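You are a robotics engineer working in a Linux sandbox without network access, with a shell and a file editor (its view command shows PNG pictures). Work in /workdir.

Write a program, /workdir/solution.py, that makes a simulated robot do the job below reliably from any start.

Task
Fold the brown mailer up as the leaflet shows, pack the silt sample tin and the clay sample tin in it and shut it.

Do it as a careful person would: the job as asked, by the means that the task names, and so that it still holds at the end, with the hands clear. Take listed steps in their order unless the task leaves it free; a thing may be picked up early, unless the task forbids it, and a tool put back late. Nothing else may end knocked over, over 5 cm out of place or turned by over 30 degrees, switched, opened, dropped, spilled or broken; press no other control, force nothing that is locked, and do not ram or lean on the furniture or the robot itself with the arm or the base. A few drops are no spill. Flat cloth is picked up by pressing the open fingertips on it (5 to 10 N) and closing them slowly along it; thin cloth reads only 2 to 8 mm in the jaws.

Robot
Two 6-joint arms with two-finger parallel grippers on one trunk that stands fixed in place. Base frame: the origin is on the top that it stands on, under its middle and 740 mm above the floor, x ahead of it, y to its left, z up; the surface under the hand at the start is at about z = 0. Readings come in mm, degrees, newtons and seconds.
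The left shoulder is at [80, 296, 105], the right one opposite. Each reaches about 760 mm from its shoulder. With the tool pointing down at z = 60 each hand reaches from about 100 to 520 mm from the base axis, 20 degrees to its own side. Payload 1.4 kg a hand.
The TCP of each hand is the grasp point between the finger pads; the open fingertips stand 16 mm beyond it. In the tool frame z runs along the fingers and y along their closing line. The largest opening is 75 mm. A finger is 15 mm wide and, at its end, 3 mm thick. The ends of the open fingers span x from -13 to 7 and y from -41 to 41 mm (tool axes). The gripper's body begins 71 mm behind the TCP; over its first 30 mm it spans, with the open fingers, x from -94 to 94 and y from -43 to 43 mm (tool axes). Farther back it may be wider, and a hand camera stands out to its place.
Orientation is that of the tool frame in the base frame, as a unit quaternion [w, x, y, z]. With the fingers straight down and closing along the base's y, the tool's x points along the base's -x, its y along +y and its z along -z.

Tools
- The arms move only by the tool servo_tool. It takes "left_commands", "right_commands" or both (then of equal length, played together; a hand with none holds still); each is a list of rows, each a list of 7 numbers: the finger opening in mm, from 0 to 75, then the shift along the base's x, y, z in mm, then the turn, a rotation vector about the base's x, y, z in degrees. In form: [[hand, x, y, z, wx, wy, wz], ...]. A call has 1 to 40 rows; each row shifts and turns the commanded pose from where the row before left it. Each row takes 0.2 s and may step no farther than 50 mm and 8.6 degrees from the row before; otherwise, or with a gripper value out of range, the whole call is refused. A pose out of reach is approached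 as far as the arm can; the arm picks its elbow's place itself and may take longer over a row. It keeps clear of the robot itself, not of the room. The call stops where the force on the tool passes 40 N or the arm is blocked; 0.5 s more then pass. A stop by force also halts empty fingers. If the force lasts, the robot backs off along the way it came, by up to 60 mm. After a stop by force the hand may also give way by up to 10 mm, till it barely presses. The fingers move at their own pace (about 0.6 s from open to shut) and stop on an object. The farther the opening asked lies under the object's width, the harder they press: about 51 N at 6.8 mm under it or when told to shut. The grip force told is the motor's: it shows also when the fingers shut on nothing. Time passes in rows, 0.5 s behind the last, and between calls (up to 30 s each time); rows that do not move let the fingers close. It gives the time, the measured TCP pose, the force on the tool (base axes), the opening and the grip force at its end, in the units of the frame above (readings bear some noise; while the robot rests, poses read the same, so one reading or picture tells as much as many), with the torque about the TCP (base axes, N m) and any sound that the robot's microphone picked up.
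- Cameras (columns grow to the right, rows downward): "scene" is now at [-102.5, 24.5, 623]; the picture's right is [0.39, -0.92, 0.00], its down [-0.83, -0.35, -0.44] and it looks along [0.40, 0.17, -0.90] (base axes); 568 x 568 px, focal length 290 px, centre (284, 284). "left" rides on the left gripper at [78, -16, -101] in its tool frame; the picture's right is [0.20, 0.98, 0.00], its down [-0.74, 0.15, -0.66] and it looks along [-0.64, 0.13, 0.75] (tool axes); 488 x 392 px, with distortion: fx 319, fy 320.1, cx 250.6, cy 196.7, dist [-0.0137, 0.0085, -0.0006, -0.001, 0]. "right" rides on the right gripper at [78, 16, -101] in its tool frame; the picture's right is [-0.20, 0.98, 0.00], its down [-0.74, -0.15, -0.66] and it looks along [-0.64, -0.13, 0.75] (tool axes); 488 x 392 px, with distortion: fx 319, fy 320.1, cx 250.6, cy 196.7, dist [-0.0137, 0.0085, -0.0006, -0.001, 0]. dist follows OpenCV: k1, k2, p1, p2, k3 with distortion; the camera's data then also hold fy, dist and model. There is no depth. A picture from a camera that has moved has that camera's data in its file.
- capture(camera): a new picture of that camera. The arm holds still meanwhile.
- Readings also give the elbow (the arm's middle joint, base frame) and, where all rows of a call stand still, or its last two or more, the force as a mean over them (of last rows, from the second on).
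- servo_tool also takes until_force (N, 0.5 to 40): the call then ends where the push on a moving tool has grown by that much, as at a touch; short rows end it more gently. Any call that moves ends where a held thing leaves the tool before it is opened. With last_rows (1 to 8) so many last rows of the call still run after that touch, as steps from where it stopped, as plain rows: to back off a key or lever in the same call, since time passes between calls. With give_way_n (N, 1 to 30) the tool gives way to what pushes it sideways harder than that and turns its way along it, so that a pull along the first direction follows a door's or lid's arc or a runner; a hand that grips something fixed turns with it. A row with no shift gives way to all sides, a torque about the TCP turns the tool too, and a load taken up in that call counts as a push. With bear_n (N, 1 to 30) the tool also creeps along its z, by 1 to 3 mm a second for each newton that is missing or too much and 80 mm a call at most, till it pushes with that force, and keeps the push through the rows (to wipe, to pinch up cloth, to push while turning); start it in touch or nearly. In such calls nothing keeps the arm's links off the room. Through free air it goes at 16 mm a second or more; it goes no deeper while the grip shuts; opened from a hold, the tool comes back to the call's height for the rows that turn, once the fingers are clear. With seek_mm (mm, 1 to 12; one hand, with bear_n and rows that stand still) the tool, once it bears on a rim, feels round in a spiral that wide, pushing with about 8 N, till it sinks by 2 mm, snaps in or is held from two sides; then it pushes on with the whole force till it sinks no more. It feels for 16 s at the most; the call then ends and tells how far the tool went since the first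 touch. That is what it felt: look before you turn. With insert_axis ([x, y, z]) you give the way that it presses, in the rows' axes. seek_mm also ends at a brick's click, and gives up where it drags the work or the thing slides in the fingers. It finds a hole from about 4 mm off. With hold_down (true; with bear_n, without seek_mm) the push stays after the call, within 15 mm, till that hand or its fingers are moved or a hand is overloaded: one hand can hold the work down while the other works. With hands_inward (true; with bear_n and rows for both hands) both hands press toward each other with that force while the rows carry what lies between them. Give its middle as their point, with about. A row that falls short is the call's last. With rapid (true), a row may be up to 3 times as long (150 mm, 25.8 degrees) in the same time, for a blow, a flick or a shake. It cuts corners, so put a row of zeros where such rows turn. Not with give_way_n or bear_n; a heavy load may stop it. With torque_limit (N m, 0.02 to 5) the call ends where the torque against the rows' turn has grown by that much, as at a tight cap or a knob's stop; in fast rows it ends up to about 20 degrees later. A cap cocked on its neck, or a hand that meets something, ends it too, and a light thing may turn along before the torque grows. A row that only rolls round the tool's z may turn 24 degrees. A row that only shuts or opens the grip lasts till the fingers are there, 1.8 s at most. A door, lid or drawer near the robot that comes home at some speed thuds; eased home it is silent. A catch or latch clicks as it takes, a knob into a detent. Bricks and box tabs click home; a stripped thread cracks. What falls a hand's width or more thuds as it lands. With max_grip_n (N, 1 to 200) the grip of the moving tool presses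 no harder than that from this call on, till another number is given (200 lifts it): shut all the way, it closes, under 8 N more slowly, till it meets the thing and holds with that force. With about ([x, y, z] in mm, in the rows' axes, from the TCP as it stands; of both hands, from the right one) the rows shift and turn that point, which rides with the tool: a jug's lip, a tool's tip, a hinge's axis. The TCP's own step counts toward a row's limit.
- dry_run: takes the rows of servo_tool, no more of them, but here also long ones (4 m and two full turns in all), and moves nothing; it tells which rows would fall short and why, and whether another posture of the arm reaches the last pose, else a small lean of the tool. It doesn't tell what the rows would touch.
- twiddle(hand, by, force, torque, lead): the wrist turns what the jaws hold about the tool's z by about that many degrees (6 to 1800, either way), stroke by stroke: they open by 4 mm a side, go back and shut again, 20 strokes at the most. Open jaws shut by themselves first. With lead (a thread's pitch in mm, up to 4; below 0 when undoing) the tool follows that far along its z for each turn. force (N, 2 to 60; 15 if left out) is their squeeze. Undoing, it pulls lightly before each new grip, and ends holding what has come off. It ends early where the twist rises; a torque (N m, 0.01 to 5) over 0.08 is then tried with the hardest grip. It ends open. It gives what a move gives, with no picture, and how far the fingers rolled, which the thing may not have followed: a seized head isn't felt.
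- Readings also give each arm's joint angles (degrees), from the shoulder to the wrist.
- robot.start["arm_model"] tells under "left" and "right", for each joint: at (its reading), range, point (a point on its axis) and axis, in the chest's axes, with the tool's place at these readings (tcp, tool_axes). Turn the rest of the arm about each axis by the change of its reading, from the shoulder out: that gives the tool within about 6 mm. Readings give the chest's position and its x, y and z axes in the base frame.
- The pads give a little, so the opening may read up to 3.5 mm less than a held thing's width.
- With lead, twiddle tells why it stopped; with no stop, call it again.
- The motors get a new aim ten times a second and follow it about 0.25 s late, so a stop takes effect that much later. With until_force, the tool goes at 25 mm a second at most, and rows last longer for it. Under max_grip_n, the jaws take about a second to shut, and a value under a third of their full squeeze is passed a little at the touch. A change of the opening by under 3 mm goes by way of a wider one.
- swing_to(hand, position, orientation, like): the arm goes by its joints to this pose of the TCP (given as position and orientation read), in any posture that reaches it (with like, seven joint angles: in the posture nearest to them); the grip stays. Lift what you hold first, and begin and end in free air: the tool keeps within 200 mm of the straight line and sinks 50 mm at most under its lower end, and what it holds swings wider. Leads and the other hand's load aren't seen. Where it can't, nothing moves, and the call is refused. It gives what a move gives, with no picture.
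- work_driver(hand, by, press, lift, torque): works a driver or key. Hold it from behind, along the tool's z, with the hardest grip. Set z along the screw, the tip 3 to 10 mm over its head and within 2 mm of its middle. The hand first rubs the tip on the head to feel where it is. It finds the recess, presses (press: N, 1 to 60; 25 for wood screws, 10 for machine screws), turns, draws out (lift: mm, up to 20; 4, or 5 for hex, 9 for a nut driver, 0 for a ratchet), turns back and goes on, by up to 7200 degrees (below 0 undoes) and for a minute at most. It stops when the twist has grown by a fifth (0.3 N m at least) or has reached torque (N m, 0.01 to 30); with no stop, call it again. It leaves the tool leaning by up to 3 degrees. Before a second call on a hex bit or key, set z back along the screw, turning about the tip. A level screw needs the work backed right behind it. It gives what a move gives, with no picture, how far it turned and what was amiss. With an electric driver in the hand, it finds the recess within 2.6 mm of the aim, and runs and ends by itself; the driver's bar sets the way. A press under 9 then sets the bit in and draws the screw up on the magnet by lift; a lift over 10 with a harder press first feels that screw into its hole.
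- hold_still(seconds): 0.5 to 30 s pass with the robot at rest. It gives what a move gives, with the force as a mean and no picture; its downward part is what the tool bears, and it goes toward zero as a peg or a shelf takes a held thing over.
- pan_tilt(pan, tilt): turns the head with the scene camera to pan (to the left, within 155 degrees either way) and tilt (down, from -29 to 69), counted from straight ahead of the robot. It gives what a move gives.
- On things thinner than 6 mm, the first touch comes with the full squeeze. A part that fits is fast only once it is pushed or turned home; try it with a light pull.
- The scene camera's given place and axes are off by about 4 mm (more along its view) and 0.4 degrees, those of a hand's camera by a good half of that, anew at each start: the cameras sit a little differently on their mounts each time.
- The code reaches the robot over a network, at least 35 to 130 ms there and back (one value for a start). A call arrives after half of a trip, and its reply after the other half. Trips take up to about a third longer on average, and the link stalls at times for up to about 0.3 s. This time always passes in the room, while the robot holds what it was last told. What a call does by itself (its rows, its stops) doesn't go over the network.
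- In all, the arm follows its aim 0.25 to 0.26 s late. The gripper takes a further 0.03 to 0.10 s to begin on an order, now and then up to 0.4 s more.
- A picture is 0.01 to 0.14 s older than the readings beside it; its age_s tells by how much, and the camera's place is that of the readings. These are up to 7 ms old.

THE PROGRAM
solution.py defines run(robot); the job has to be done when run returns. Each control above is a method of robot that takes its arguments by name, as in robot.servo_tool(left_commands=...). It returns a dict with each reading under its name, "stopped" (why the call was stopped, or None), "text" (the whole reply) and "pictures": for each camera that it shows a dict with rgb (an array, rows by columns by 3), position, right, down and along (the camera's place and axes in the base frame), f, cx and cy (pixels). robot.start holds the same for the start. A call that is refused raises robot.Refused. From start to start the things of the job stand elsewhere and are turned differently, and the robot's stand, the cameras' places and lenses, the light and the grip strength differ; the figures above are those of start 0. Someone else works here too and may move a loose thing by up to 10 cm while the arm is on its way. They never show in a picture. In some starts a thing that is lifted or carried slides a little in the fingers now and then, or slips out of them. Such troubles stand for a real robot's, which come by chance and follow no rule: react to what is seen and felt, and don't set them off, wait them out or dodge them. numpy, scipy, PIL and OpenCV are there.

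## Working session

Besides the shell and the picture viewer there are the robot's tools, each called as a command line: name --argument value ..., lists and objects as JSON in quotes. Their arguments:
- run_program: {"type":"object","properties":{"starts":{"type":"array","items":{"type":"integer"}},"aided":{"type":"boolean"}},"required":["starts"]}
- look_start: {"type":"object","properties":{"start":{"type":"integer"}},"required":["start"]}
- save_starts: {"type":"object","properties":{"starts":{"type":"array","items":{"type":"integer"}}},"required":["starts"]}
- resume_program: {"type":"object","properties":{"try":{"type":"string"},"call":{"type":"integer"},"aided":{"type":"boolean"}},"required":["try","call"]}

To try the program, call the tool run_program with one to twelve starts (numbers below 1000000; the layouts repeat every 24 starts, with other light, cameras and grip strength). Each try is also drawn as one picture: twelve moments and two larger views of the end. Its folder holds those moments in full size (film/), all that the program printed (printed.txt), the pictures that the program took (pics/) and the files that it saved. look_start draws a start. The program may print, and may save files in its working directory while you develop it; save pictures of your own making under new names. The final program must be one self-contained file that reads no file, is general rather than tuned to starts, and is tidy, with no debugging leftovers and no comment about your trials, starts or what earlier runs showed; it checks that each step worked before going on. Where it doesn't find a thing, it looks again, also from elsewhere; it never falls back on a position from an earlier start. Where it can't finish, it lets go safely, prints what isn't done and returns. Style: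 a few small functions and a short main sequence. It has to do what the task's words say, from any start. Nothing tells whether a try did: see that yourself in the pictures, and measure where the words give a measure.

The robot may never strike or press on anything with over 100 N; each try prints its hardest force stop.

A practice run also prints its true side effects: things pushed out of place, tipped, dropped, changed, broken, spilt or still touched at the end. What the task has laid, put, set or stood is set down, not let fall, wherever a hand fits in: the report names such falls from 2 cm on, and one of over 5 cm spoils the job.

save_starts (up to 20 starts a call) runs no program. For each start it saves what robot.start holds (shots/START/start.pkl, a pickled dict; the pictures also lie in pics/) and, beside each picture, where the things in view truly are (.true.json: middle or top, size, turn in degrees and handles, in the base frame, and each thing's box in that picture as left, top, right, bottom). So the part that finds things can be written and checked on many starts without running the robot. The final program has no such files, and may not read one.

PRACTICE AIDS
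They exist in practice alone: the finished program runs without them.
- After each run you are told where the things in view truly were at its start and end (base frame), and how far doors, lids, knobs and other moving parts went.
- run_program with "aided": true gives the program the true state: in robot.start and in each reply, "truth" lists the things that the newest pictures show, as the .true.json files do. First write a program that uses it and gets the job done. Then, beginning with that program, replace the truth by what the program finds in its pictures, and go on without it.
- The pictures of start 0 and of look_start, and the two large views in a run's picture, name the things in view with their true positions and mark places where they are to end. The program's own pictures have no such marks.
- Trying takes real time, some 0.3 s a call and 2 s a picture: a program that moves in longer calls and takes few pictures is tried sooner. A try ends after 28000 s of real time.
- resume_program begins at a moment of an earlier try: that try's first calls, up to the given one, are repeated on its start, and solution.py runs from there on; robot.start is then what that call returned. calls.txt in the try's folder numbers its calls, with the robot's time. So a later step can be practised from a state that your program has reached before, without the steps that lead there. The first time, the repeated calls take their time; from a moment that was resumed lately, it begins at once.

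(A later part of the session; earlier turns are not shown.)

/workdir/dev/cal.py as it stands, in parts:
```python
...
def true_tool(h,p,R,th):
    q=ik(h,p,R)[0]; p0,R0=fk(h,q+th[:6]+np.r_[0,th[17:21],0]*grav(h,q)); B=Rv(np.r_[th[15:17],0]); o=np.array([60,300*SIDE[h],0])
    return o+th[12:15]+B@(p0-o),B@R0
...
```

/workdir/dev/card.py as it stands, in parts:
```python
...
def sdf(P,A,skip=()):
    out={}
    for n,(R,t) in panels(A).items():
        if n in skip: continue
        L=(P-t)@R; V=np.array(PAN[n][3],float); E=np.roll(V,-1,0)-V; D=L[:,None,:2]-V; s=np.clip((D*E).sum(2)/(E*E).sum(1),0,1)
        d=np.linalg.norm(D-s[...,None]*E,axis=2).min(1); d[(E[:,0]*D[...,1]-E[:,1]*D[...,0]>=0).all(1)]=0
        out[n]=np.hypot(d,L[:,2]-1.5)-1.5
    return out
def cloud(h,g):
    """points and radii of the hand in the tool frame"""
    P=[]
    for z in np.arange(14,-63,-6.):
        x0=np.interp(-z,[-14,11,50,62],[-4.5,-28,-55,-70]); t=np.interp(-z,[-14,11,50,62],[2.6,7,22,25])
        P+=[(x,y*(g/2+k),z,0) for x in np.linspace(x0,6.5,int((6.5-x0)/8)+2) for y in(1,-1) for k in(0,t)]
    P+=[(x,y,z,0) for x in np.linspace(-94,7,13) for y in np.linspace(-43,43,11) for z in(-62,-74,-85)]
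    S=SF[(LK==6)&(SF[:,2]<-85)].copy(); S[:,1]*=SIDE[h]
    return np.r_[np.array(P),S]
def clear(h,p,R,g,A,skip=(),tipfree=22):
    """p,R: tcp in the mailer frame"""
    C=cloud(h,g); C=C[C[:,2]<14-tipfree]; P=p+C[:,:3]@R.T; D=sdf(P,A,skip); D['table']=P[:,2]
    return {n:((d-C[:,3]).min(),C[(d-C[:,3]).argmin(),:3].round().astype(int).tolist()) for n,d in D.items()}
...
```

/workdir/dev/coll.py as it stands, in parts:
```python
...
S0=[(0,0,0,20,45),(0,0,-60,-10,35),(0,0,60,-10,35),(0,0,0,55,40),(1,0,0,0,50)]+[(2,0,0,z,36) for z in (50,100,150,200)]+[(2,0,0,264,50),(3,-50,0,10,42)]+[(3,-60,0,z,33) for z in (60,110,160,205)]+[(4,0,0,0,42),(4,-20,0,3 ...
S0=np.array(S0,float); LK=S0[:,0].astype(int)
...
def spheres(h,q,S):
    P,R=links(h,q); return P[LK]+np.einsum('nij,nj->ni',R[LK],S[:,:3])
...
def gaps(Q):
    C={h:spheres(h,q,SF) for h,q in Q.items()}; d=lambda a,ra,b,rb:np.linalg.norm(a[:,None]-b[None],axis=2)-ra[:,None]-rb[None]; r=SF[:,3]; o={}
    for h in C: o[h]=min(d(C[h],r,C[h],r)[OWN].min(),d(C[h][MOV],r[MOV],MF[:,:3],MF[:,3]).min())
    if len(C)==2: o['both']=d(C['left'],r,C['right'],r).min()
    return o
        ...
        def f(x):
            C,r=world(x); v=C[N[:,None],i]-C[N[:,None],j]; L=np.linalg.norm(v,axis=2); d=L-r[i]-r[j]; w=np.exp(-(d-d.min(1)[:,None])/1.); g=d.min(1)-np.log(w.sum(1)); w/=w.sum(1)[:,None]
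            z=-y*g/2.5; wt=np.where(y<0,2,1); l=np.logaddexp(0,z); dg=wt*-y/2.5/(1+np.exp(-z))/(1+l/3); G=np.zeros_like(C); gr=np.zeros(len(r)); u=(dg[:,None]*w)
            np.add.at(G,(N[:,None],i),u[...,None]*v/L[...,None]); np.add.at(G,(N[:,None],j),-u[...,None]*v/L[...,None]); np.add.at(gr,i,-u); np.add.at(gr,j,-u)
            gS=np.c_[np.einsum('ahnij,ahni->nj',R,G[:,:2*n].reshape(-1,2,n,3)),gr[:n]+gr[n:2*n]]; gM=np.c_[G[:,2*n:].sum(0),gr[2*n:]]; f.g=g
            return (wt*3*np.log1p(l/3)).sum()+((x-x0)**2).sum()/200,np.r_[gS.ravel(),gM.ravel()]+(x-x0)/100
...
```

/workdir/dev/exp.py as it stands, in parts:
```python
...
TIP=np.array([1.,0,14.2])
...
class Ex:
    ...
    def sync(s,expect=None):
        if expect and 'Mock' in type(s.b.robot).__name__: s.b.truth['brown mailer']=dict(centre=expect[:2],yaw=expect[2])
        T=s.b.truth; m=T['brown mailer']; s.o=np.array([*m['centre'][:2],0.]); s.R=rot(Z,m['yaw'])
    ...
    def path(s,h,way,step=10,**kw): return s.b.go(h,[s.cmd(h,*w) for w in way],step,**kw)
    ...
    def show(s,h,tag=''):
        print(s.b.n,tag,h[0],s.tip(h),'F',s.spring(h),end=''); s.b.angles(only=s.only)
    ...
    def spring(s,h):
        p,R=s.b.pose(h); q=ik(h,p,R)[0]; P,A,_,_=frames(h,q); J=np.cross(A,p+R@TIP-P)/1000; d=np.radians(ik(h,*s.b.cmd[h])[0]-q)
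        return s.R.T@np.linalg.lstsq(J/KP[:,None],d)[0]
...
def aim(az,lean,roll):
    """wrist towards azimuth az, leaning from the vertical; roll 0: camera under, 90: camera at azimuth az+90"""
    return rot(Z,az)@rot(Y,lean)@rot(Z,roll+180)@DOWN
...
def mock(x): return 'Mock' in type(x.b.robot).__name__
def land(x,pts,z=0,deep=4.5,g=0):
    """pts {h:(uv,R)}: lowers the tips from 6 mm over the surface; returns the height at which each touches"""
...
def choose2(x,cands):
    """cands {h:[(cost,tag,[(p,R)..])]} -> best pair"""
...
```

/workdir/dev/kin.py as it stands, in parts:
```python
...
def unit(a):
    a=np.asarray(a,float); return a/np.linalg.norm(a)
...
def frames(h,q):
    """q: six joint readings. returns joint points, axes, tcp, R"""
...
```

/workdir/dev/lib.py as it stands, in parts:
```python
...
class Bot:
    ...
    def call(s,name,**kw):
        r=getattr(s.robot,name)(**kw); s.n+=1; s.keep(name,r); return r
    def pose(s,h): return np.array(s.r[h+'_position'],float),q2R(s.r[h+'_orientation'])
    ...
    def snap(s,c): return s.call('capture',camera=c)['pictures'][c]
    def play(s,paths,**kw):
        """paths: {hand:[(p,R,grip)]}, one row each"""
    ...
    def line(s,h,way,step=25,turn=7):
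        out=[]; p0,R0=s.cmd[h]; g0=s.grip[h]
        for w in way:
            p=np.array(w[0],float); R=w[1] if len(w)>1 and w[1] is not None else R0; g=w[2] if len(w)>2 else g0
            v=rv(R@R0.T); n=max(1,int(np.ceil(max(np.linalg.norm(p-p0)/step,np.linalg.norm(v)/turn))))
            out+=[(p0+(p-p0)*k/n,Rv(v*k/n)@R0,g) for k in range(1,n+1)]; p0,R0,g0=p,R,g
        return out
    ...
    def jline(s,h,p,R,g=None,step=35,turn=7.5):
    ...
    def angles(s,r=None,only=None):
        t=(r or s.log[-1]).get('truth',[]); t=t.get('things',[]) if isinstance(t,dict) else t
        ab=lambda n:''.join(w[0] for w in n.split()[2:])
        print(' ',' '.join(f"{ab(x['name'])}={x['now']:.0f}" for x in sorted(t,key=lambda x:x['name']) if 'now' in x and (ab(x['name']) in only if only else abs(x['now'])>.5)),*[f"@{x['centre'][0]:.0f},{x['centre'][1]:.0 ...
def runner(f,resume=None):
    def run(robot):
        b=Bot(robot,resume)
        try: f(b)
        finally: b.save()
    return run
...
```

```bash
cd /workdir; python3 - <<'EOF'
s=open('dev/card.py').read()
s=s.replace("S=SF[(LK==6)&(SF[:,2]<-85)].copy(); S[:,1]*=SIDE[h]","S=np.array([(-44,0,-100,30),(-44,0,-135,32),(-44,0,-166,35),(86,-18,-110,20),(65,-15,-108,10),(45,-12,-108,10),(25,-10,-108,10),(5,-8,-108,10)],float); S[:,1]*=SIDE[h]")
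s=s.replace("def cloud(h,g):","import functools\n@functools.cache\ndef cloud(h,g):")
open('dev/card.py','w').write(s)
EOF
cat > dev/design.py <<'EOF'
from exp import *
import coll,card,itertools
class W:
    """waypoint of one hand: tip place, tool axes, opening, force; A: panel angles then; skip: panels it is meant to touch"""
    def __init__(s,p,R,g=0,F=None,A=None,skip=(),step=6): s.p=np.array(p,float); s.R=R; s.g=g; s.F=F; s.A=A or {}; s.skip=skip; s.step=step
    def t(s): return (s.p,s.R,s.g,s.F)
def place(h,w,pos):
    Rm=rot(Z,pos[2] if len(pos)>2 else -90); R=Rm@w.R; return ik(h,np.array([*pos[:2],0])+Rm@w.p-R@TIP,R)
def margins(pos,ways,A0,leaf=395):
    """ways {h:[W]}; the shorter list stays at its last"""
    n=max(map(len,ways.values())); M={}; A=dict(A0)
    def put(k,v,i,*e):
        if v<M.get(k,(999,))[0]: M[k]=(round(float(v)),i,*e)
    for i in range(n):
        ws={h:w[min(i,len(w)-1)] for h,w in ways.items()}; Q={}
        for w in ws.values(): A.update(w.A)
        for h,w in ws.items():
            q,m=place(h,w,pos); Q[h]=q; put('j'+h[0],m,i,int(np.minimum(q-LO,HI-q).argmin()))
            for k,(d,at) in card.clear(h,w.p-w.R@TIP,w.R,round(w.g),A,w.skip).items(): put('c'+h[0],d,i,k,at)
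            C=coll.spheres(h,q,coll.S0[:,1:]); put('leaf',((leaf+.364*C[:,2]-C[:,0])*.94-coll.S0[:,4]+999*(C[:,2]>300)).min(),i)
            up=(coll.LK>=2)&(coll.LK<6); Rm=rot(Z,pos[2] if len(pos)>2 else -90); D=card.sdf((C[up]-[*pos[:2],0])@Rm,A); D['table']=C[up,2]
            for k,d in D.items(): put('arm',(d-coll.S0[up,4]).min(),i,h,k)
        for k,v in coll.gaps(Q).items(): put('s'+k[0],v,i)
    return M
def score(M): return min(v[0]*{'j':1.5,'c':2}.get(k[0],1) for k,v in M.items())
def brief(M,lim=25): return ' '.join(f'{k}={v}' for k,v in M.items() if v[0]<lim).replace(', ',',')
def scan(f,top=4,**P):
    R=[]
    for v in itertools.product(*P.values()):
        kw=dict(zip(P,v)); M=f(**kw); R.append((score(M),kw,M))
    for s,kw,M in sorted(R,key=lambda r:-r[0])[:top]: print(s,kw,brief(M))
def D(a): return np.array([np.cos(np.radians(a)),np.sin(np.radians(a)),0])
def flip(name,c,az,L,roll,side=0,end=25,N=6):
    c=np.array([*c,0.]); d=D(az); rad=lambda t:d*np.cos(np.radians(t))+Z*np.sin(np.radians(t)); R=lambda l:rot(d,side)@aim(az,l,roll); k=(name,)
    w=[W(c+d*(L+8)+Z*45,R(4)),W(c+d*(L+8),R(4)),W(c+d*(L+2.5)-Z*.5,R(4),0,-N*d,skip=k,step=2)]
    w+=[W(c+rad(t)*(L+2)-Z*.5,R(l),0,-N*rad(t)+2*rad(t+90),{name:t},k,3) for t,l in((8,5),(20,8),(35,12),(50,16))]
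    w+=[W(c+Z*1.5+rad(t)*L*r+rad(t-90)*4,R(l),0,f*rad(t+90)-n*rad(t),{name:min(t,140)},k,4) for t,r,l,f,n in((72,.8,18,3,2),(95,.68,20,4,0),(120,.68,end,4,0),(140,.68,end,7,0))]
    return w+[W(c+Z*1.5+rad(t)*L*.7+rad(t-90)*n,R(end),A={name:a},skip=k,step=10) for t,n,a in((120,5,120),(90,8,90),(70,14,80))]+[W(c+rad(65)*(L+30),R(end),step=20)]
EOF
cat > /tmp/t.py <<'EOF'
import sys; sys.path.insert(0,'/workdir/dev')
from design import *
def tuck(x,u,roll,proll,paz): return margins((x,0),{'left':[W([u-10,145,3],aim(paz,25,proll))],'right':flip('tf',(u,213.6),90,48.4,roll)},{})
scan(tuck,x=[95],u=[0,25],roll=[90,-90],proll=[0,90,-90,180],paz=[-100,-130])
def wing(x,roll,proll,paz): return margins((x,0),{'left':[W([-10,165,3],aim(paz,25,proll))],'right':flip('rlw',(77,168),0,43,roll)},{'tf':80})
scan(wing,x=[95],roll=[90,-90],proll=[0,90,-90,180],paz=[180,-150])
EOF
time python3 /tmp/t.py
```

```text
-37 {'x': 95, 'u': 0, 'roll': 90, 'proll': 0, 'paz': -100} cl=(14,10,'tf',[-27,7,-10]) leaf=(-37,13) jr=(-14,14,3) cr=(22,1,'tf',[-27,-7,-10]) sb=(-7,10)
-37 {'x': 95, 'u': 0, 'roll': 90, 'proll': 0, 'paz': -130} cl=(15,10,'tf',[-27,7,-10]) leaf=(-37,13) jr=(-14,14,3) cr=(22,1,'tf',[-27,-7,-10]) sb=(-6,10)
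-37 {'x': 95, 'u': 0, 'roll': 90, 'proll': 90, 'paz': -100} jl=(-23,14,5) cl=(19,0,'l',[-27,7,-10]) leaf=(-37,13) jr=(-14,14,3) cr=(22,1,'tf',[-27,-7,-10])
-37 {'x': 95, 'u': 0, 'roll': 90, 'proll': 90, 'paz': -130} jl=(15,0,5) cl=(13,10,'tf',[-36,-11,-22]) leaf=(-37,13) jr=(-14,14,3) cr=(22,1,'tf',[-27,-7,-10])
38 {'x': 95, 'roll': -90, 'proll': 90, 'paz': -150} cl=(19,0,'l',[-27,7,-10]) cr=(20,10,'tf',[-36,11,-22])
38 {'x': 95, 'roll': -90, 'proll': -90, 'paz': -150} cl=(19,0,'l',[-27,-7,-10]) cr=(20,10,'tf',[-36,11,-22])
10 {'x': 95, 'roll': -90, 'proll': 0, 'paz': 180} cl=(20,14,'l',[6,0,-10]) cr=(20,10,'tf',[-36,11,-22]) sb=(10,10)
8 {'x': 95, 'roll': -90, 'proll': 0, 'paz': -150} cl=(20,14,'l',[6,0,-10]) cr=(20,10,'tf',[-36,11,-22]) sb=(8,10)
real	0m8.207s
user	0m8.345s
sys	0m0.044s
```

```bash
cd /workdir; python3 - <<'EOF'
s=open('dev/design.py').read()
i=s.index('def flip(')
s=s[:i]+'''def flip(name,c,az,L,roll,side=0,end=25,N=6):
    c=np.array([*c,0.]); d=D(az); rad=lambda t:d*np.cos(np.radians(t))+Z*np.sin(np.radians(t)); R=lambda t:rot(d,side)@aim(az,3+(end-3)*min(t,120)/120,roll); k=(name,)
    w=[W(c+d*(L+8)+Z*45,R(0)),W(c+d*(L+8),R(0)),W(c+d*(L+2.5)-Z*.5,R(0),0,-N*d,skip=k,step=2)]
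    w+=[W(c+rad(t)*(L+2)-Z*.5,R(t),0,-N*rad(t)+2*rad(t+90),{name:t},k,3) for t in(8,20,35,50)]
    w+=[W(c+Z*1.5+rad(t)*L*r+rad(t-90)*4,R(t),0,f*rad(t+90)-n*rad(t),{name:t},k,4) for t,r,f,n in((72,.8,3,2),(95,.68,4,0),(120,.68,4,0),(140,.68,7,0))]
    return w+[W(c+Z*1.5+rad(t)*L*r+rad(t-90)*4,R(120),A={name:t},skip=k,step=10) for t,r in((120,.7),(95,.85))]+[W(c+d*10+Z*(L+18),R(60),A={name:80},step=20)]
'''
open('dev/design.py','w').write(s)
EOF
cat > /tmp/t.py <<'EOF'
import sys; sys.path.insert(0,'/workdir/dev')
from design import *
def tuck(x,u,roll,proll,paz,end,side): return margins((x,0),{'left':[W([u-10,145,3],aim(paz,25,proll))],'right':flip('tf',(u,213.6),90,48.4,roll,side,end)},{})
scan(tuck,6,x=[90],u=[10],roll=[90,-90],proll=[0,-90,-45],paz=[-110,-135],end=[3,12],side=[0,10])
EOF
time python3 /tmp/t.py
```

```text
11 {'x': 90, 'u': 10, 'roll': -90, 'proll': -90, 'paz': -110, 'end': 3, 'side': 10} cl=(19,0,'l',[-27,-7,-10]) leaf=(11,1) jr=(20,0,3) cr=(20,1,'tf',[6,7,-10]) sb=(16,10)
11 {'x': 90, 'u': 10, 'roll': -90, 'proll': -90, 'paz': -110, 'end': 12, 'side': 10} cl=(19,0,'l',[-27,-7,-10]) leaf=(11,1) jr=(16,13,3) cr=(20,1,'tf',[6,7,-10])
11 {'x': 90, 'u': 10, 'roll': -90, 'proll': -90, 'paz': -135, 'end': 3, 'side': 10} cl=(19,0,'l',[-27,-7,-10]) leaf=(11,1) jr=(20,0,3) cr=(20,1,'tf',[6,7,-10]) sb=(20,10)
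11 {'x': 90, 'u': 10, 'roll': -90, 'proll': -90, 'paz': -135, 'end': 12, 'side': 10} cl=(19,0,'l',[-27,-7,-10]) leaf=(11,1) jr=(16,13,3) cr=(20,1,'tf',[6,7,-10])
11 {'x': 90, 'u': 10, 'roll': -90, 'proll': -45, 'paz': -110, 'end': 3, 'side': 10} cl=(18,0,'l',[6,-7,-10]) leaf=(11,1) jr=(20,0,3) cr=(20,1,'tf',[6,7,-10]) sb=(18,10)
11 {'x': 90, 'u': 10, 'roll': -90, 'proll': -45, 'paz': -110, 'end': 12, 'side': 10} cl=(18,0,'l',[6,-7,-10]) leaf=(11,1) jr=(16,13,3) cr=(20,1,'tf',[6,7,-10])
real	0m7.714s
user	0m7.884s
sys	0m0.032s
```

```bash
cd /workdir; cat >> dev/design.py <<'EOF'
COF=np.array([0,51.5,0])
def run_way(x,h,ws,dz=0,split=True,**kw):
    b=x.b; rows=[]
    for w in ws:
        new=b.line(h,[x.cmd(h,w.p+[0,0,dz],w.R,w.g,w.F)],w.step); keep=b.cmd[h],b.grip[h]
        if split: b.play({h:new},**kw); x.show(h,' '.join(f'{k}:{v}' for k,v in w.A.items()))
        else: rows+=[(keep,new)]; b.cmd[h]=new[-1][:2]; b.grip[h]=w.g
    if rows: b.cmd[h],b.grip[h]=rows[0][0]; b.play({h:sum((r[1] for r in rows),[])},**kw); x.show(h)
def reach(x,ws):
    for h in ws: x.b.mem['bias'+h]=0
    x.b.play({h:x.b.jline(h,*x.cmd(h,w.p,w.R,w.g)) for h,w in ws.items()})
def up(x,hs=H,z=45):
    x.b.play({h:x.b.line(h,[(x.b.pose(h)[0]+[0,0,5],x.b.pose(h)[1]),(x.b.pose(h)[0]+[0,0,z],)]) for h in hs})
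def push(x,h,e,n,dist,lean=18,deep=4):
    e=np.array([*e,0.]); n=D(n); r=e-COF; w=np.cross(r,n)[2]/123**2; v=n+w*np.cross(Z,r); w/=np.linalg.norm(v); v=unit(v)
    P=[e-n*3]; K=int(dist/10)+1
    for k in range(K): P.append(P[-1]+rot(Z,np.degrees(w*dist*(k+.5)/K))@v*dist/K)
    m=unit(P[-1]-P[0]); az=np.degrees(np.arctan2(m[1],m[0])); S=e-n*12; a=np.degrees(w*dist)
    R=choose2(x,{h:[(abs(da)*.2,(da,roll),[(p,ray(az+da,lean,roll)) for p in (S,P[-1],S+Z*45,P[-1]+Z*45)]) for da in (0,-30,30) for roll in range(0,360,30)]})[h][0][1]
    reach(x,{h:W(S+Z*45,R)}); z=land(x,{h:(S[:2],R)})[h]
    x.path(h,[(p+Z*(z-deep*min(1,k/2)-1),R,0,m*3-Z*2) for k,p in enumerate(P)],5); x.show(h); print('  wanted',P[-1])
    o=x.o+x.R@(P[-1]-rot(Z,a)@P[0]); goal=[*o[:2],rv(x.R)[2]+a]; up(x,[h]); x.b.snap('scene'); print('  expected',np.array(goal)); x.sync(goal); x.b.angles()
def slide(x,h,p,to,N=10,lean=15):
    p=np.array([*p,3.]); d=x.R.T@(np.array([*to,0])-x.o); m=unit(d); az=np.degrees(np.arctan2(m[1],m[0]))
    R=choose2(x,{h:[(abs(da)*.2,(da,roll),[(w,ray(az+da,lean,roll)) for w in (p,p+d,p+Z*45,p+d+Z*45)]) for da in (0,-30,30) for roll in range(0,360,30)]})[h][0][1]
    reach(x,{h:W(p+Z*45,R)}); z=land(x,{h:(p[:2],R)},3)[h]; p[2]=z; F=-Z*N+m*(N*.5+2)
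    x.path(h,[(p,R,0,F),(p+d,R,0,F)],6); x.show(h); print('  wanted',p+d)
    up(x,[h]); x.b.snap('scene'); x.sync([*to,rv(x.R)[2]]); x.b.angles()
def do_flip(x,h,ws,hold=8,split=True):
    z=land(x,{h:(ws[1].p[:2],ws[1].R)})[h]; run_way(x,h,ws[2:-3],z,split); x.b.call('hold_still',seconds=hold); x.show(h,'held'); run_way(x,h,ws[-3:],z,False)
def do_pin(x,h,w,N=16,F=None):
    z=land(x,{h:(w.p[:2],w.R)},3)[h]; x.path(h,[([*w.p[:2],z],w.R,0,N*(w.R[:,2] if F is None else np.array(F,float)))]); x.show(h,'pin')
def hi(w,z=45): return W(w.p+Z*z,w.R,w.g)
EOF
cat > solution.py <<'EOF'
import sys; sys.path.insert(0,'/workdir/dev')
from design import *
def main(b):
    x=Ex(b); x.only=['tf','l','bw']
    b.call('pan_tilt',pan=0,tilt=64)
    push(x,'right',(180,49),-90,105)
    slide(x,'right',(0,52),(90,0))
    pin=W([0,145,3],aim(-135,25,-90)); ws=flip('tf',(10,213.6),90,48.4,-90,10,8)
    reach(x,{'left':hi(pin),'right':ws[0]}); do_pin(x,'left',pin); do_flip(x,'right',ws); b.snap('scene')
run=runner(main)
EOF
python3 dev/mock.py 18 2>&1 | tail -8
```

```text
  MOCK call 16 {'both': (-67.1, 9)} 
mock time 52 calls 35
```

```bash
cd /workdir; sed -i "s/    reach(x,{'left':hi(pin),'right':ws\[0\]}); /    reach(x,{'right':ws[0]}); reach(x,{'left':hi(pin)}); /" solution.py; python3 dev/mock.py 18 2>&1 | tail -8
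```

```text
  MOCK call 17 {'both': (-67.1, 9)} 
mock time 55 calls 36
```

run_program --starts '[18]' --aided true

```text
start 18: the program crashed; ended at 29 s after 15 calls; force stops 0; side effects: none; picture: runs/028_start18/film.png
truly, at the start (base frame, mm): brown mailer middle [149.0, 2.0, 2.0], turned -61.0 degrees; silt sample tin middle [273.0, 283.0, 12.0], turned -64.0 degrees; brown mailer inside top [152.0, 4.0, 3.0], turned -61.0 degrees; clay sample tin middle [274.0, -199.0, 12.0], turned -17.0 degrees; brown mailer tuck flap middle [357.0, 117.0, 2.0], turned to -0.0 degrees (shut 90.0, open 0.0); brown mailer left lid wing middle [244.0, 165.0, 2.0], turned to 0.0 degrees (shut 90.0, open 0.0); brown mailer right inner wall middle [234.0, -153.0, 2.0], turned to 0.0 degrees (shut 90.0, open 0.0); brown mailer lid middle [290.0, 80.0, 2.0], turned to -0.0 degrees (shut 90.0, open 0.0); brown mailer right wall top middle [220.0, -126.0, 2.0], turned to 0.0 degrees (shut 90.0, open 0.0); mailer leaflet middle [522.0, 22.0, 133.0], turned -93.0 degrees; brown mailer right back ear middle [271.0, -54.0, 2.0], turned to 0.0 degrees (shut 90.0, open 0.0); brown mailer right outer wall middle [205.0, -99.0, 2.0], turned to -0.0 degrees (shut 90.0, open 0.0); brown mailer left back ear middle [167.0, 136.0, 2.0], turned to 0.0 degrees (shut 90.0, open 0.0); brown mailer right lid wing middle [338.0, -5.0, 2.0], turned to 0.0 degrees (shut 90.0, open 0.0); brown mailer back wall middle [220.0, 42.0, 2.0], turned to -0.0 degrees (shut 90.0, open 0.0); brown mailer right front ear middle [131.0, -131.0, 2.0], turned to -0.0 degrees (shut 90.0, open 0.0)
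truly, at the end (base frame, mm): brown mailer middle [96.0, 6.0, 2.0], turned -81.0 degrees; silt sample tin middle [273.0, 283.0, 12.0], turned -64.0 degrees; brown mailer inside top [100.0, 6.0, 3.0], turned -81.0 degrees; clay sample tin middle [274.0, -199.0, 12.0], turned -17.0 degrees; brown mailer tuck flap middle [331.0, 42.0, 2.0], turned to -0.0 degrees (shut 90.0, open 0.0); brown mailer lid middle [256.0, 30.0, 2.0], turned to -0.1 degrees (shut 90.0, open 0.0); mailer leaflet middle [522.0, 22.0, 133.0], turned -93.0 degrees; brown mailer right lid wing middle [272.0, -65.0, 2.0], turned to 0.0 degrees (shut 90.0, open 0.0); brown mailer left lid wing middle [242.0, 126.0, 2.0], turned to 0.0 degrees (shut 90.0, open 0.0); brown mailer back wall middle [177.0, 18.0, 2.0], turned to 0.0 degrees (shut 90.0, open 0.0); brown mailer right back ear middle [192.0, -89.0, 2.0], turned to 0.0 degrees (shut 90.0, open 0.0); brown mailer left back ear middle [159.0, 125.0, 2.0], turned to 0.0 degrees (shut 90.0, open 0.0); brown mailer right outer wall middle [114.0, -109.0, 2.0], turned to 0.1 degrees (shut 90.0, open 0.0); brown mailer left outer wall middle [79.0, 120.0, 2.0], turned to 0.2 degrees (shut 90.0, open 0.0); brown mailer right wall top middle [119.0, -139.0, 2.0], turned to -0.0 degrees (shut 90.0, open 0.0); brown mailer left wall top middle [74.0, 151.0, 2.0], turned to -0.0 degrees (shut 90.0, open 0.0)
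truly, parts that move: brown mailer tuck flap turns from 90 (shut) to 0 (open) degrees: -0 at the start, -0 to -0 on the way, -0 at the end; brown mailer left lid wing turns from 90 (shut) to 0 (open) degrees: 0 at the start, 0 to 0 on the way, 0 at the end; brown mailer right inner wall turns from 90 (shut) to 0 (open) degrees: 0 at the start, 0 to 0.1 on the way, 0 at the end; brown mailer lid turns from 90 (shut) to 0 (open) degrees: -0 at the start, -0.1 to -0 on the way, -0.1 at the end; brown mailer right wall top turns from 90 (shut) to 0 (open) degrees: 0 at the start, 0 to 0 on the way, -0 at the end; brown mailer right back ear turns from 90 (shut) to 0 (open) degrees: 0 at the start, 0 to 0 on the way, 0 at the end; brown mailer right outer wall turns from 90 (shut) to 0 (open) degrees: -0 at the start, -0 to 0.1 on the way, 0.1 at the end; brown mailer left back ear turns from 90 (shut) to 0 (open) degrees: 0 at the start, 0 to 0 on the way, 0 at the end
(25.0, (0, 90))
4 land 1.0 r [181.7  60.4   0. ] F [  0.5   7.2 -16.9]  bw=-0 l=-0 tf=-0 @149,2,2 -61 t0
5  r [155.6 -40.2   1.3] F [-0.2 -4.2 -5. ]  bw=0 l=0 tf=-0 @111,14,2 -81 t0
  wanted [158.4 -50.1   0. ]
  expected [110.8  12.5 -83.8]
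   @110,15,2 -81 t0
(25.0, (0, 30))
10 land 5.7 r [ 0.8 52.5  4.7] F [ -4.8   5.7 -17.8]  bw=0 l=0 @110,15,2 -81 t0
11  r [10.4 29.7  4.4] F [ 4.  -7.1 -5.8]  bw=0 l=-0 @97,7,2 -81 t0
  wanted [11.7 29.9  5.7]
   @96,6,2 -81 t0
   ! 15 None ['left hand out of reach, approached as far as the arm can: row 6 (row 6: the arm would meet the other arm; short by 11.0 mm and 5.0 degrees)']
Traceback (most recent call last):
  File "/workdir/dev/lib.py", line 84, in run
    try: f(b)
         ~^^^
  File "solution.py", line 9, in main
    reach(x,{'right':ws[0]}); reach(x,{'left':hi(pin)}); do_pin(x,'left',pin); do_flip(x,'right',ws); b.snap('scene')
                              ~~~~~^^^^^^^^^^^^^^^^^^^^
  File "/workdir/dev/design.py", line 49, in reach
    x.b.play({h:x.b.jline(h,*x.cmd(h,w.p,w.R,w.g)) for h,w in ws.items()})
    ~~~~~~~~^^^^^^^^^^^^^^^^^^^^^^^^^^^^^^^^^^^^^^^^^^^^^^^^^^^^^^^^^^^^^^
  File "/workdir/dev/lib.py", line 54, in play
    if not kw.get('until_force'): raise RuntimeError('blocked')
                                  ^^^^^^^^^^^^^^^^^^^^^^^^^^^^^
RuntimeError: blocked
```

```bash
cd /workdir; cat >> dev/design.py <<'EOF'
READY=np.array([20,-5,100,55,90,0.])
def angles_now(x):
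    if not hasattr(x,'A'): x.A={}
    if not mock(x):
        for n,t in x.b.truth.items():
            if 'now' in t: x.A[''.join(w[0] for w in n.split())]=t['now']
    return x.A
def transit_margin(x,h,Q,g):
    o=H[1-H.index(h)]; qo=ik(o,*x.b.cmd[o])[0]; A=angles_now(x); m=[]; w=[]
    for a,c in zip(Q,Q[1:]):
        for t in np.linspace(0,1,int(np.abs(c-a).max()/7)+2):
            q=a+(c-a)*t; G=coll.gaps({h:q,o:qo}); p,R=true_tool(h,*fk(h,q),x.th[h]); cl=card.clear(h,x.R.T@(p-x.o),x.R.T@R,round(g),A,tipfree=-1); cl['table']=(cl['table'][0]-22,)
            C=coll.spheres(h,q,coll.S0[:,1:]); m.append([G[h],G['both'],min(v[0] for v in cl.values())+5,((395+.364*C[:,2]-C[:,0])*.94-coll.S0[:,4]+999*(C[:,2]>300)+999*(np.abs(C[:,1])>280)).min()])
    m=np.array(m); return (m-np.minimum(12,np.minimum(m[0],m[-1])-1)).min(0)
def reach(x,ws):
    for h,w in ws.items():
        x.b.mem['bias'+h]=0; q0=ik(h,*x.b.cmd[h])[0]; q1=ik(h,*x.cmd(h,w.p,w.R,w.g)[:2])[0] if isinstance(w,W) else np.array(w,float); g=w.g if isinstance(w,W) else x.b.grip[h]; best=None
        back=lambda q,k:np.r_[q[0],q[1:4]+k*(READY[1:4]-q[1:4]),q[4:]]; mid=lambda q:np.r_[READY[:4],q[4:]]
        for i,V in enumerate(([],[back((q0+q1)/2,.5)],[back(q0,.6),back(q1,.6)],[back(q0,1),back(q1,1)],[back(q0,1),mid(q0),mid(q1),back(q1,1)],[mid(q0),mid(q1)])):
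            Q=[q0,*V,q1]; m=transit_margin(x,h,Q,g)
            if best is None or m.min()>best[0].min(): best=(m,Q,i)
            if m.min()>=0: break
        if best[0].min()<0: print('  MOCK transit',h,x.b.n+1,best[0],best[2])
        rows=[]; keep=x.b.cmd[h]
        for q in best[1][1:]: rows+=x.b.jline(h,*fk(h,q),g); x.b.cmd[h]=rows[-1][:2]
        x.b.cmd[h]=keep; x.b.play({h:rows})
EOF
cat > solution.py <<'EOF'
import sys; sys.path.insert(0,'/workdir/dev')
from design import *
def main(b):
    x=Ex(b); x.only=['tf','l','bw']
    pin=W([0,145,3],aim(-135,25,-90)); ws=flip('tf',(10,213.6),90,48.4,-90,10,8)
    reach(x,{'right':ws[0]}); reach(x,{'left':hi(pin)}); do_pin(x,'left',pin); do_flip(x,'right',ws); up(x,['left']); b.snap('scene'); x.sync()
    x.only=['rlw','l','llw']; x.A['tf']=80
    pin=W([-10,165,3],aim(-150,25,-90)); ws=flip('rlw',(77,168),0,43,-90)
    reach(x,{'right':ws[0],'left':hi(pin)}); do_pin(x,'left',pin); do_flip(x,'right',ws); up(x,['left']); b.snap('scene'); x.sync()
run=runner(main,('028_start18',13))
EOF
cat runs/028*/calls.txt | cut -c1-100| tail -5; python3 dev/mock.py 028_start18 13 2>&1 | tail -8
```

```text
11 23.3 s servo_tool
12 24.8 s servo_tool
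13 24.9 s capture
14 27.1 s servo_tool
15 28.9 s servo_tool
  MOCK transit left 15 [ 83.8 -28.8  18.1   1. ] 4
  MOCK call 15 {'both': (-18.8, 20)} 
mock time 63 calls 57
```

```bash
cd /workdir; cat > /tmp/t.py <<'EOF'
import sys; sys.path.insert(0,'/workdir/dev')
from design import *
pos=(96,6,-81)
pin=W([0,145,48],aim(-135,25,-90)); ws=flip('tf',(10,213.6),90,48.4,-90,10,8)
ql=place('left',pin,pos)[0]; qr=place('right',ws[0],pos)[0]; print(ql,qr,fk('left',READY)[0],frames('left',ql)[0],frames('right',qr)[0])
q0=np.r_[ql[0],READY[1:4],ql[4:]]
for t in np.linspace(0,1,5): print(coll.gaps({'left':q0+(ql-q0)*t,'right':qr}),fk('left',q0+(ql-q0)*t)[0])
EOF
python3 /tmp/t.py
```

```text
[ 70.9  -0.9 125.2  34.8 104.  -57.7] [ 48.6  47.3  52.   76.7  80.4 -50.4] [368.2 187.8 176.5] [[ 60.  300.   64. ]
 [ 66.5 281.1 105. ]
 [ 65.2 285.  369. ]
 [142.3  61.8 280.4]
 [150.9  37.  211.8]
 [150.9  37.  211.8]] [[  60.  -300.    64. ]
 [  73.2 -285.   105. ]
 [ 201.6 -139.6  284. ]
 [ 368.1   48.9  303.9]
 [ 371.5   52.9  230.6]
 [ 371.5   52.9  230.6]]
{'left': np.float64(152.33803413937244), 'right': np.float64(151.33474975359104), 'both': np.float64(31.014404160938838)} [243.    4.8 198.9]
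{'left': np.float64(148.7644909909208), 'right': np.float64(151.33474975359104), 'both': np.float64(24.701271898595074)} [242.7   5.4 163.6]
{'left': np.float64(135.35627325077883), 'right': np.float64(151.33474975359104), 'both': np.float64(25.68364453335031)} [241.1  10.1 128.5]
{'left': np.float64(116.56311611834687), 'right': np.float64(151.33474975359104), 'both': np.float64(30.378320796336396)} [238.1  18.8  94.1]
{'left': np.float64(102.16851861574469), 'right': np.float64(151.33474975359104), 'both': np.float64(43.903733337820796)} [233.8  31.4  60.9]
```

```bash
cd /workdir; sed -i "s/READY=np.array(\[20,-5,100,55,90,0.\])/READY=np.array([20,-28,112,70,90,0.])/" dev/design.py; python3 -c "
import sys; sys.path.insert(0,'dev')
from design import *
print(fk('left',READY)[0],coll.gaps({'left':READY}))"; python3 dev/mock.py 028_start18 13 2>&1 | tail -8
```

```text
[246.9 232.  188.3] {'left': np.float64(65.62023266593417)}
 
mock time 61 calls 57
```

resume_program --try "028_start18" --call 13 --aided true

```text
start 18: the program ran to its end; ended at 100 s after 40 calls; force stops 0; side effects: none; picture: runs/029_start18/film.png
truly, at the start (base frame, mm): brown mailer middle [149.0, 2.0, 2.0], turned -61.0 degrees; silt sample tin middle [273.0, 283.0, 12.0], turned -64.0 degrees; brown mailer inside top [152.0, 4.0, 3.0], turned -61.0 degrees; clay sample tin middle [274.0, -199.0, 12.0], turned -17.0 degrees; brown mailer tuck flap middle [357.0, 117.0, 2.0], turned to -0.0 degrees (shut 90.0, open 0.0); brown mailer left lid wing middle [244.0, 165.0, 2.0], turned to 0.0 degrees (shut 90.0, open 0.0); brown mailer right inner wall middle [234.0, -153.0, 2.0], turned to 0.0 degrees (shut 90.0, open 0.0); brown mailer lid middle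 [290.0, 80.0, 2.0], turned to -0.0 degrees (shut 90.0, open 0.0); brown mailer right wall top middle [220.0, -126.0, 2.0], turned to 0.0 degrees (shut 90.0, open 0.0); mailer leaflet middle [522.0, 22.0, 133.0], turned -93.0 degrees; brown mailer right back ear middle [271.0, -54.0, 2.0], turned to 0.0 degrees (shut 90.0, open 0.0); brown mailer right outer wall middle [205.0, -99.0, 2.0], turned to -0.0 degrees (shut 90.0, open 0.0); brown mailer left back ear middle [167.0, 136.0, 2.0], turned to 0.0 degrees (shut 90.0, open 0.0); brown mailer right lid wing middle [338.0, -5.0, 2.0], turned to 0.0 degrees (shut 90.0, open 0.0); brown mailer back wall middle [220.0, 42.0, 2.0], turned to -0.0 degrees (shut 90.0, open 0.0); brown mailer right front ear middle [131.0, -131.0, 2.0], turned to -0.0 degrees (shut 90.0, open 0.0)
truly, at the end (base frame, mm): brown mailer middle [100.0, 2.0, 2.0], turned -82.0 degrees; silt sample tin middle [273.0, 283.0, 12.0], turned -64.0 degrees; brown mailer inside top [103.0, 3.0, 3.0], turned -82.0 degrees; clay sample tin middle [274.0, -199.0, 12.0], turned -17.0 degrees; brown mailer lid middle [259.0, 26.0, 2.0], turned to 0.0 degrees (shut 90.0, open 0.0); brown mailer right lid wing middle [274.0, -70.0, 2.0], turned to 0.0 degrees (shut 90.0, open 0.0); brown mailer tuck flap middle [335.0, 37.0, 2.0], turned to 0.0 degrees (shut 90.0, open 0.0); brown mailer back wall middle [180.0, 14.0, 2.0], turned to -0.0 degrees (shut 90.0, open 0.0); brown mailer left lid wing middle [246.0, 122.0, 2.0], turned to 0.1 degrees (shut 90.0, open 0.0); brown mailer right back ear middle [195.0, -93.0, 2.0], turned to 0.0 degrees (shut 90.0, open 0.0); brown mailer left back ear middle [163.0, 121.0, 2.0], turned to 0.1 degrees (shut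 90.0, open 0.0); brown mailer right outer wall middle [116.0, -112.0, 2.0], turned to 0.0 degrees (shut 90.0, open 0.0); brown mailer right wall top middle [121.0, -143.0, 2.0], turned to -0.0 degrees (shut 90.0, open 0.0); brown mailer left outer wall middle [83.0, 117.0, 2.0], turned to 0.1 degrees (shut 90.0, open 0.0); brown mailer right inner wall middle [125.0, -173.0, 2.0], turned to 0.0 degrees (shut 90.0, open 0.0); brown mailer left wall top middle [78.0, 148.0, 2.0], turned to -0.0 degrees (shut 90.0, open 0.0)
truly, parts that move: brown mailer tuck flap turns from 90 (shut) to 0 (open) degrees: -0 at the start, -0 to 5.6 on the way, 0 at the end; brown mailer left lid wing turns from 90 (shut) to 0 (open) degrees: 0 at the start, 0 to 0.1 on the way, 0.1 at the end; brown mailer right inner wall turns from 90 (shut) to 0 (open) degrees: 0 at the start, 0 to 0.1 on the way, 0 at the end; brown mailer lid turns from 90 (shut) to 0 (open) degrees: -0 at the start, -0.1 to -0 on the way, 0 at the end; brown mailer right wall top turns from 90 (shut) to 0 (open) degrees: 0 at the start, 0 to 0 on the way, -0 at the end; brown mailer right back ear turns from 90 (shut) to 0 (open) degrees: 0 at the start, 0 to 0.1 on the way, 0 at the end; brown mailer right outer wall turns from 90 (shut) to 0 (open) degrees: -0 at the start, -0 to 0.1 on the way, 0 at the end; brown mailer left back ear turns from 90 (shut) to 0 (open) degrees: 0 at the start, 0 to 0.1 on the way, 0.1 at the end
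17 land 2.8 l [  1.4 147.1   2.3] F [ 1.6  4.  -8.3]  bw=-0 l=0 tf=0 @97,5,2 -81 t0
18 pin l [  2.1 145.8   1.9] F [  3.6   2.4 -10.8]  bw=-0 l=0 tf=0 @98,5,2 -81 t0
20 land 0.6 r [  9.4 270.7   0.2] F [-0.5  0.4 -6.4]  bw=-0 l=0 tf=0 @98,5,2 -81 t0
21  r [  9.1 262.8   1.4] F [ 0.5 -5.8 -2. ]  bw=-0 l=0 tf=-0 @98,5,2 -81 t0
22 tf:8 r [  9.1 262.3   6.5] F [ 0.1 -6.2  1.4]  bw=-0 l=0 tf=6 @98,5,2 -81 t0
23 tf:20 r [ 13.7 243.2  17.4] F [-0.8 -1.3  0.3]  bw=-0 l=0 tf=-0 @97,5,2 -82 t0
24 tf:35 r [ 14.6 234.3  26.3] F [-1.  -0.9  2.4]  bw=-0 l=0 tf=-0 @97,5,2 -82 t0
25 tf:50 r [ 13.6 227.4  36.4] F [-0.8 -0.1  1. ]  bw=-0 l=0 tf=0 @97,5,2 -82 t0
26 tf:72 r [ 12.5 217.1  36.7] F [-0.5 -0.   1.4]  bw=-0 l=0 tf=0 @97,5,2 -82 t0
27 tf:95 r [ 13.9 200.7  35.1] F [-0.4 -0.4  1.3]  bw=-0 l=0 tf=0 @97,5,2 -82 t0
28 tf:120 r [ 13.3 189.2  30.9] F [-0.8 -0.   1.8]  bw=-0 l=0 tf=0 @97,5,2 -82 t0
29 tf:140 r [ 13.5 177.3  23.5] F [-0.7 -0.5  0.7]  bw=-0 l=0 tf=0 @97,5,2 -82 t0
30 held r [ 13.7 176.9  23.6] F [-0.6 -0.4  0.8]  bw=-0 l=0 tf=0 @97,5,2 -82 t0
31  r [  9.7 222.3  65.6] F [0.1 0.2 2. ]  bw=-0 l=0 tf=0 @97,5,2 -82 t0
37 land 2.8 l [ -6.4 167.5   2.3] F [ 2.5  3.4 -8.7]  llw=0 l=0 rlw=0 @99,3,2 -82 t0
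38 pin l [ -5.6 166.2   1.8] F [ 3.  -0.6 -6.9]  llw=0 l=0 rlw=0 @99,3,2 -82 t0
40 land 1.7 r [128.  167.1   0.9] F [ -0.8  -0.7 -12.3]  llw=0 l=0 rlw=0 @99,3,2 -82 t0
41  r [123.1 166.6   2.6] F [-6.1  0.6 -2.9]  llw=0 l=0 rlw=0 @99,3,2 -82 t0
42 rlw:8 r [122.5 167.    7.8] F [-6.8  0.9  1.5]  llw=0 l=0 rlw=6 @99,3,2 -82 t0
43 rlw:20 r [107.1 172.2  17.4] F [-1.7  0.6  1.8]  llw=0 l=0 rlw=0 @99,3,2 -82 t0
44 rlw:35 r [ 98.9 173.4  28. ] F [0.1 0.1 2.9]  llw=0 l=0 rlw=0 @99,3,2 -82 t0
45 rlw:50 r [ 94.1 173.7  36.1] F [-0.1  0.4  1.7]  llw=0 l=0 rlw=0 @99,3,2 -82 t0
46 rlw:72 r [ 84.4 171.1  36.4] F [-0.7  0.1 -0.1]  llw=0 l=0 rlw=0 @99,3,2 -82 t0
47 rlw:95 r [ 71.  171.1  35.8] F [-1.4  0.  -1.1]  llw=0 l=0 rlw=0 @99,3,2 -82 t0
48 rlw:120 r [ 61.6 170.8  32.5] F [-2.1 -0.2 -1.6]  llw=0 l=0 rlw=0 @100,3,2 -82 t0
49 rlw:140 r [ 53.1 170.7  25.4] F [-1.6 -0.2 -2.7]  llw=0 l=0 rlw=0 @100,3,2 -82 t0
50 held r [ 53.  170.4  25.1] F [-1.1 -0.1 -2. ]  llw=0 l=0 rlw=0 @100,3,2 -82 t0
51  r [ 87.9 168.6  63.2] F [-0.8 -0.2 -2. ]  llw=0 l=0 rlw=0 @100,2,2 -82 t0
```

```bash
cd /workdir; cat >> dev/design.py <<'EOF'
def do_pin(x,h,w,N=20,F=(0,0,0)):
    z=land(x,{h:(w.p[:2],w.R)},3)[h]; p=x.tip(h); p[2]=z; F=np.array(F,float)-N*Z
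    for k in range(3):
        x.path(h,[(p,w.R,0,F)]); f=-x.spring(h)[2]
        if f>N-3 or mock(x): break
        p=x.tip(h); p[2]=z=z-(N-f)/3
    x.show(h,'pin')
EOF
cat > solution.py <<'EOF'
import sys; sys.path.insert(0,'/workdir/dev')
from design import *
def main(b):
    x=Ex(b); x.only=['tf']; h='right'
    pin=W([0,145,3],aim(-135,25,-90)); R=rot(Y,10)@aim(90,3,-90)
    reach(x,{'right':W([10,270,45],R)}); reach(x,{'left':hi(pin)}); do_pin(x,'left',pin,24,(3,4,0)); x.sync()
    rad=lambda t:rot(X,t)@Y; c=np.array([10,213.6,0])
    for g,lean,side,N,deep in ((0,3,0,6,3),(0,3,0,10,3),(0,-3,0,6,3),(60,6,0,6,.5),(60,6,0,6,3),(60,6,0,10,3),(60,12,10,6,3),(0,3,10,10,3)):
        R=rot(Y,side)@aim(90,lean,-90); off=-R[:,1]*np.sign(R[1,1])*g/2; L=48.4+(1 if g else 2.5)
        x.path(h,[(c+Y*(L+7)+Z*25+off,R,g)],15); z=land(x,{h:((c+Y*(L+7)+off)[:2],R)},off[2],g=g)[h]-off[2]
        x.path(h,[(c+Y*L+Z*(z-deep)+off,R,g,-N*Y)],2); x.show(h,f'{g,lean,side,N,deep}')
        for t in (9,19):
            x.path(h,[(c+rad(t)*L+Z*(z-.5)+off,R,g,-N*rad(t)+2*rad(t+90))],2); x.show(h)
        x.path(h,[(c+rad(5)*(L+2)+Z*z+off,R,g),(c+Y*(L+12)+Z*25+off,R,g)],10); x.sync()
run=runner(main,('028_start18',13))
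EOF
python3 dev/mock.py 028_start18 13 2>&1 | tail -8
```

```text
    ~~~~~~^^^^^^^^^^^^^^^^^^^^^^^^^^^^^^^^^
  File "/workdir/dev/exp.py", line 25, in path
    def path(s,h,way,step=10,**kw): return s.b.go(h,[s.cmd(h,*w) for w in way],step,**kw)
                                                     ~~~~~^^^^^^
  File "/workdir/dev/exp.py", line 14, in cmd
    if m<0: raise RuntimeError(f'unreachable {h} {p} {q}')
            ^^^^^^^^^^^^^^^^^^^^^^^^^^^^^^^^^^^^^^^^^^^^^^
RuntimeError: unreachable right [ 10.  271.5  25. ] [ 51.7  60.7  32.   89.9  89.7 -49.7]
```

```bash
cd /workdir; sed -i "s/Z\*25/Z*14/g; s/R=rot(Y,side)@/R=rot(Y,side+4)@/" solution.py; python3 dev/mock.py 028_start18 13 2>&1 | tail -8
```

```text
 
mock time 118 calls 83
```

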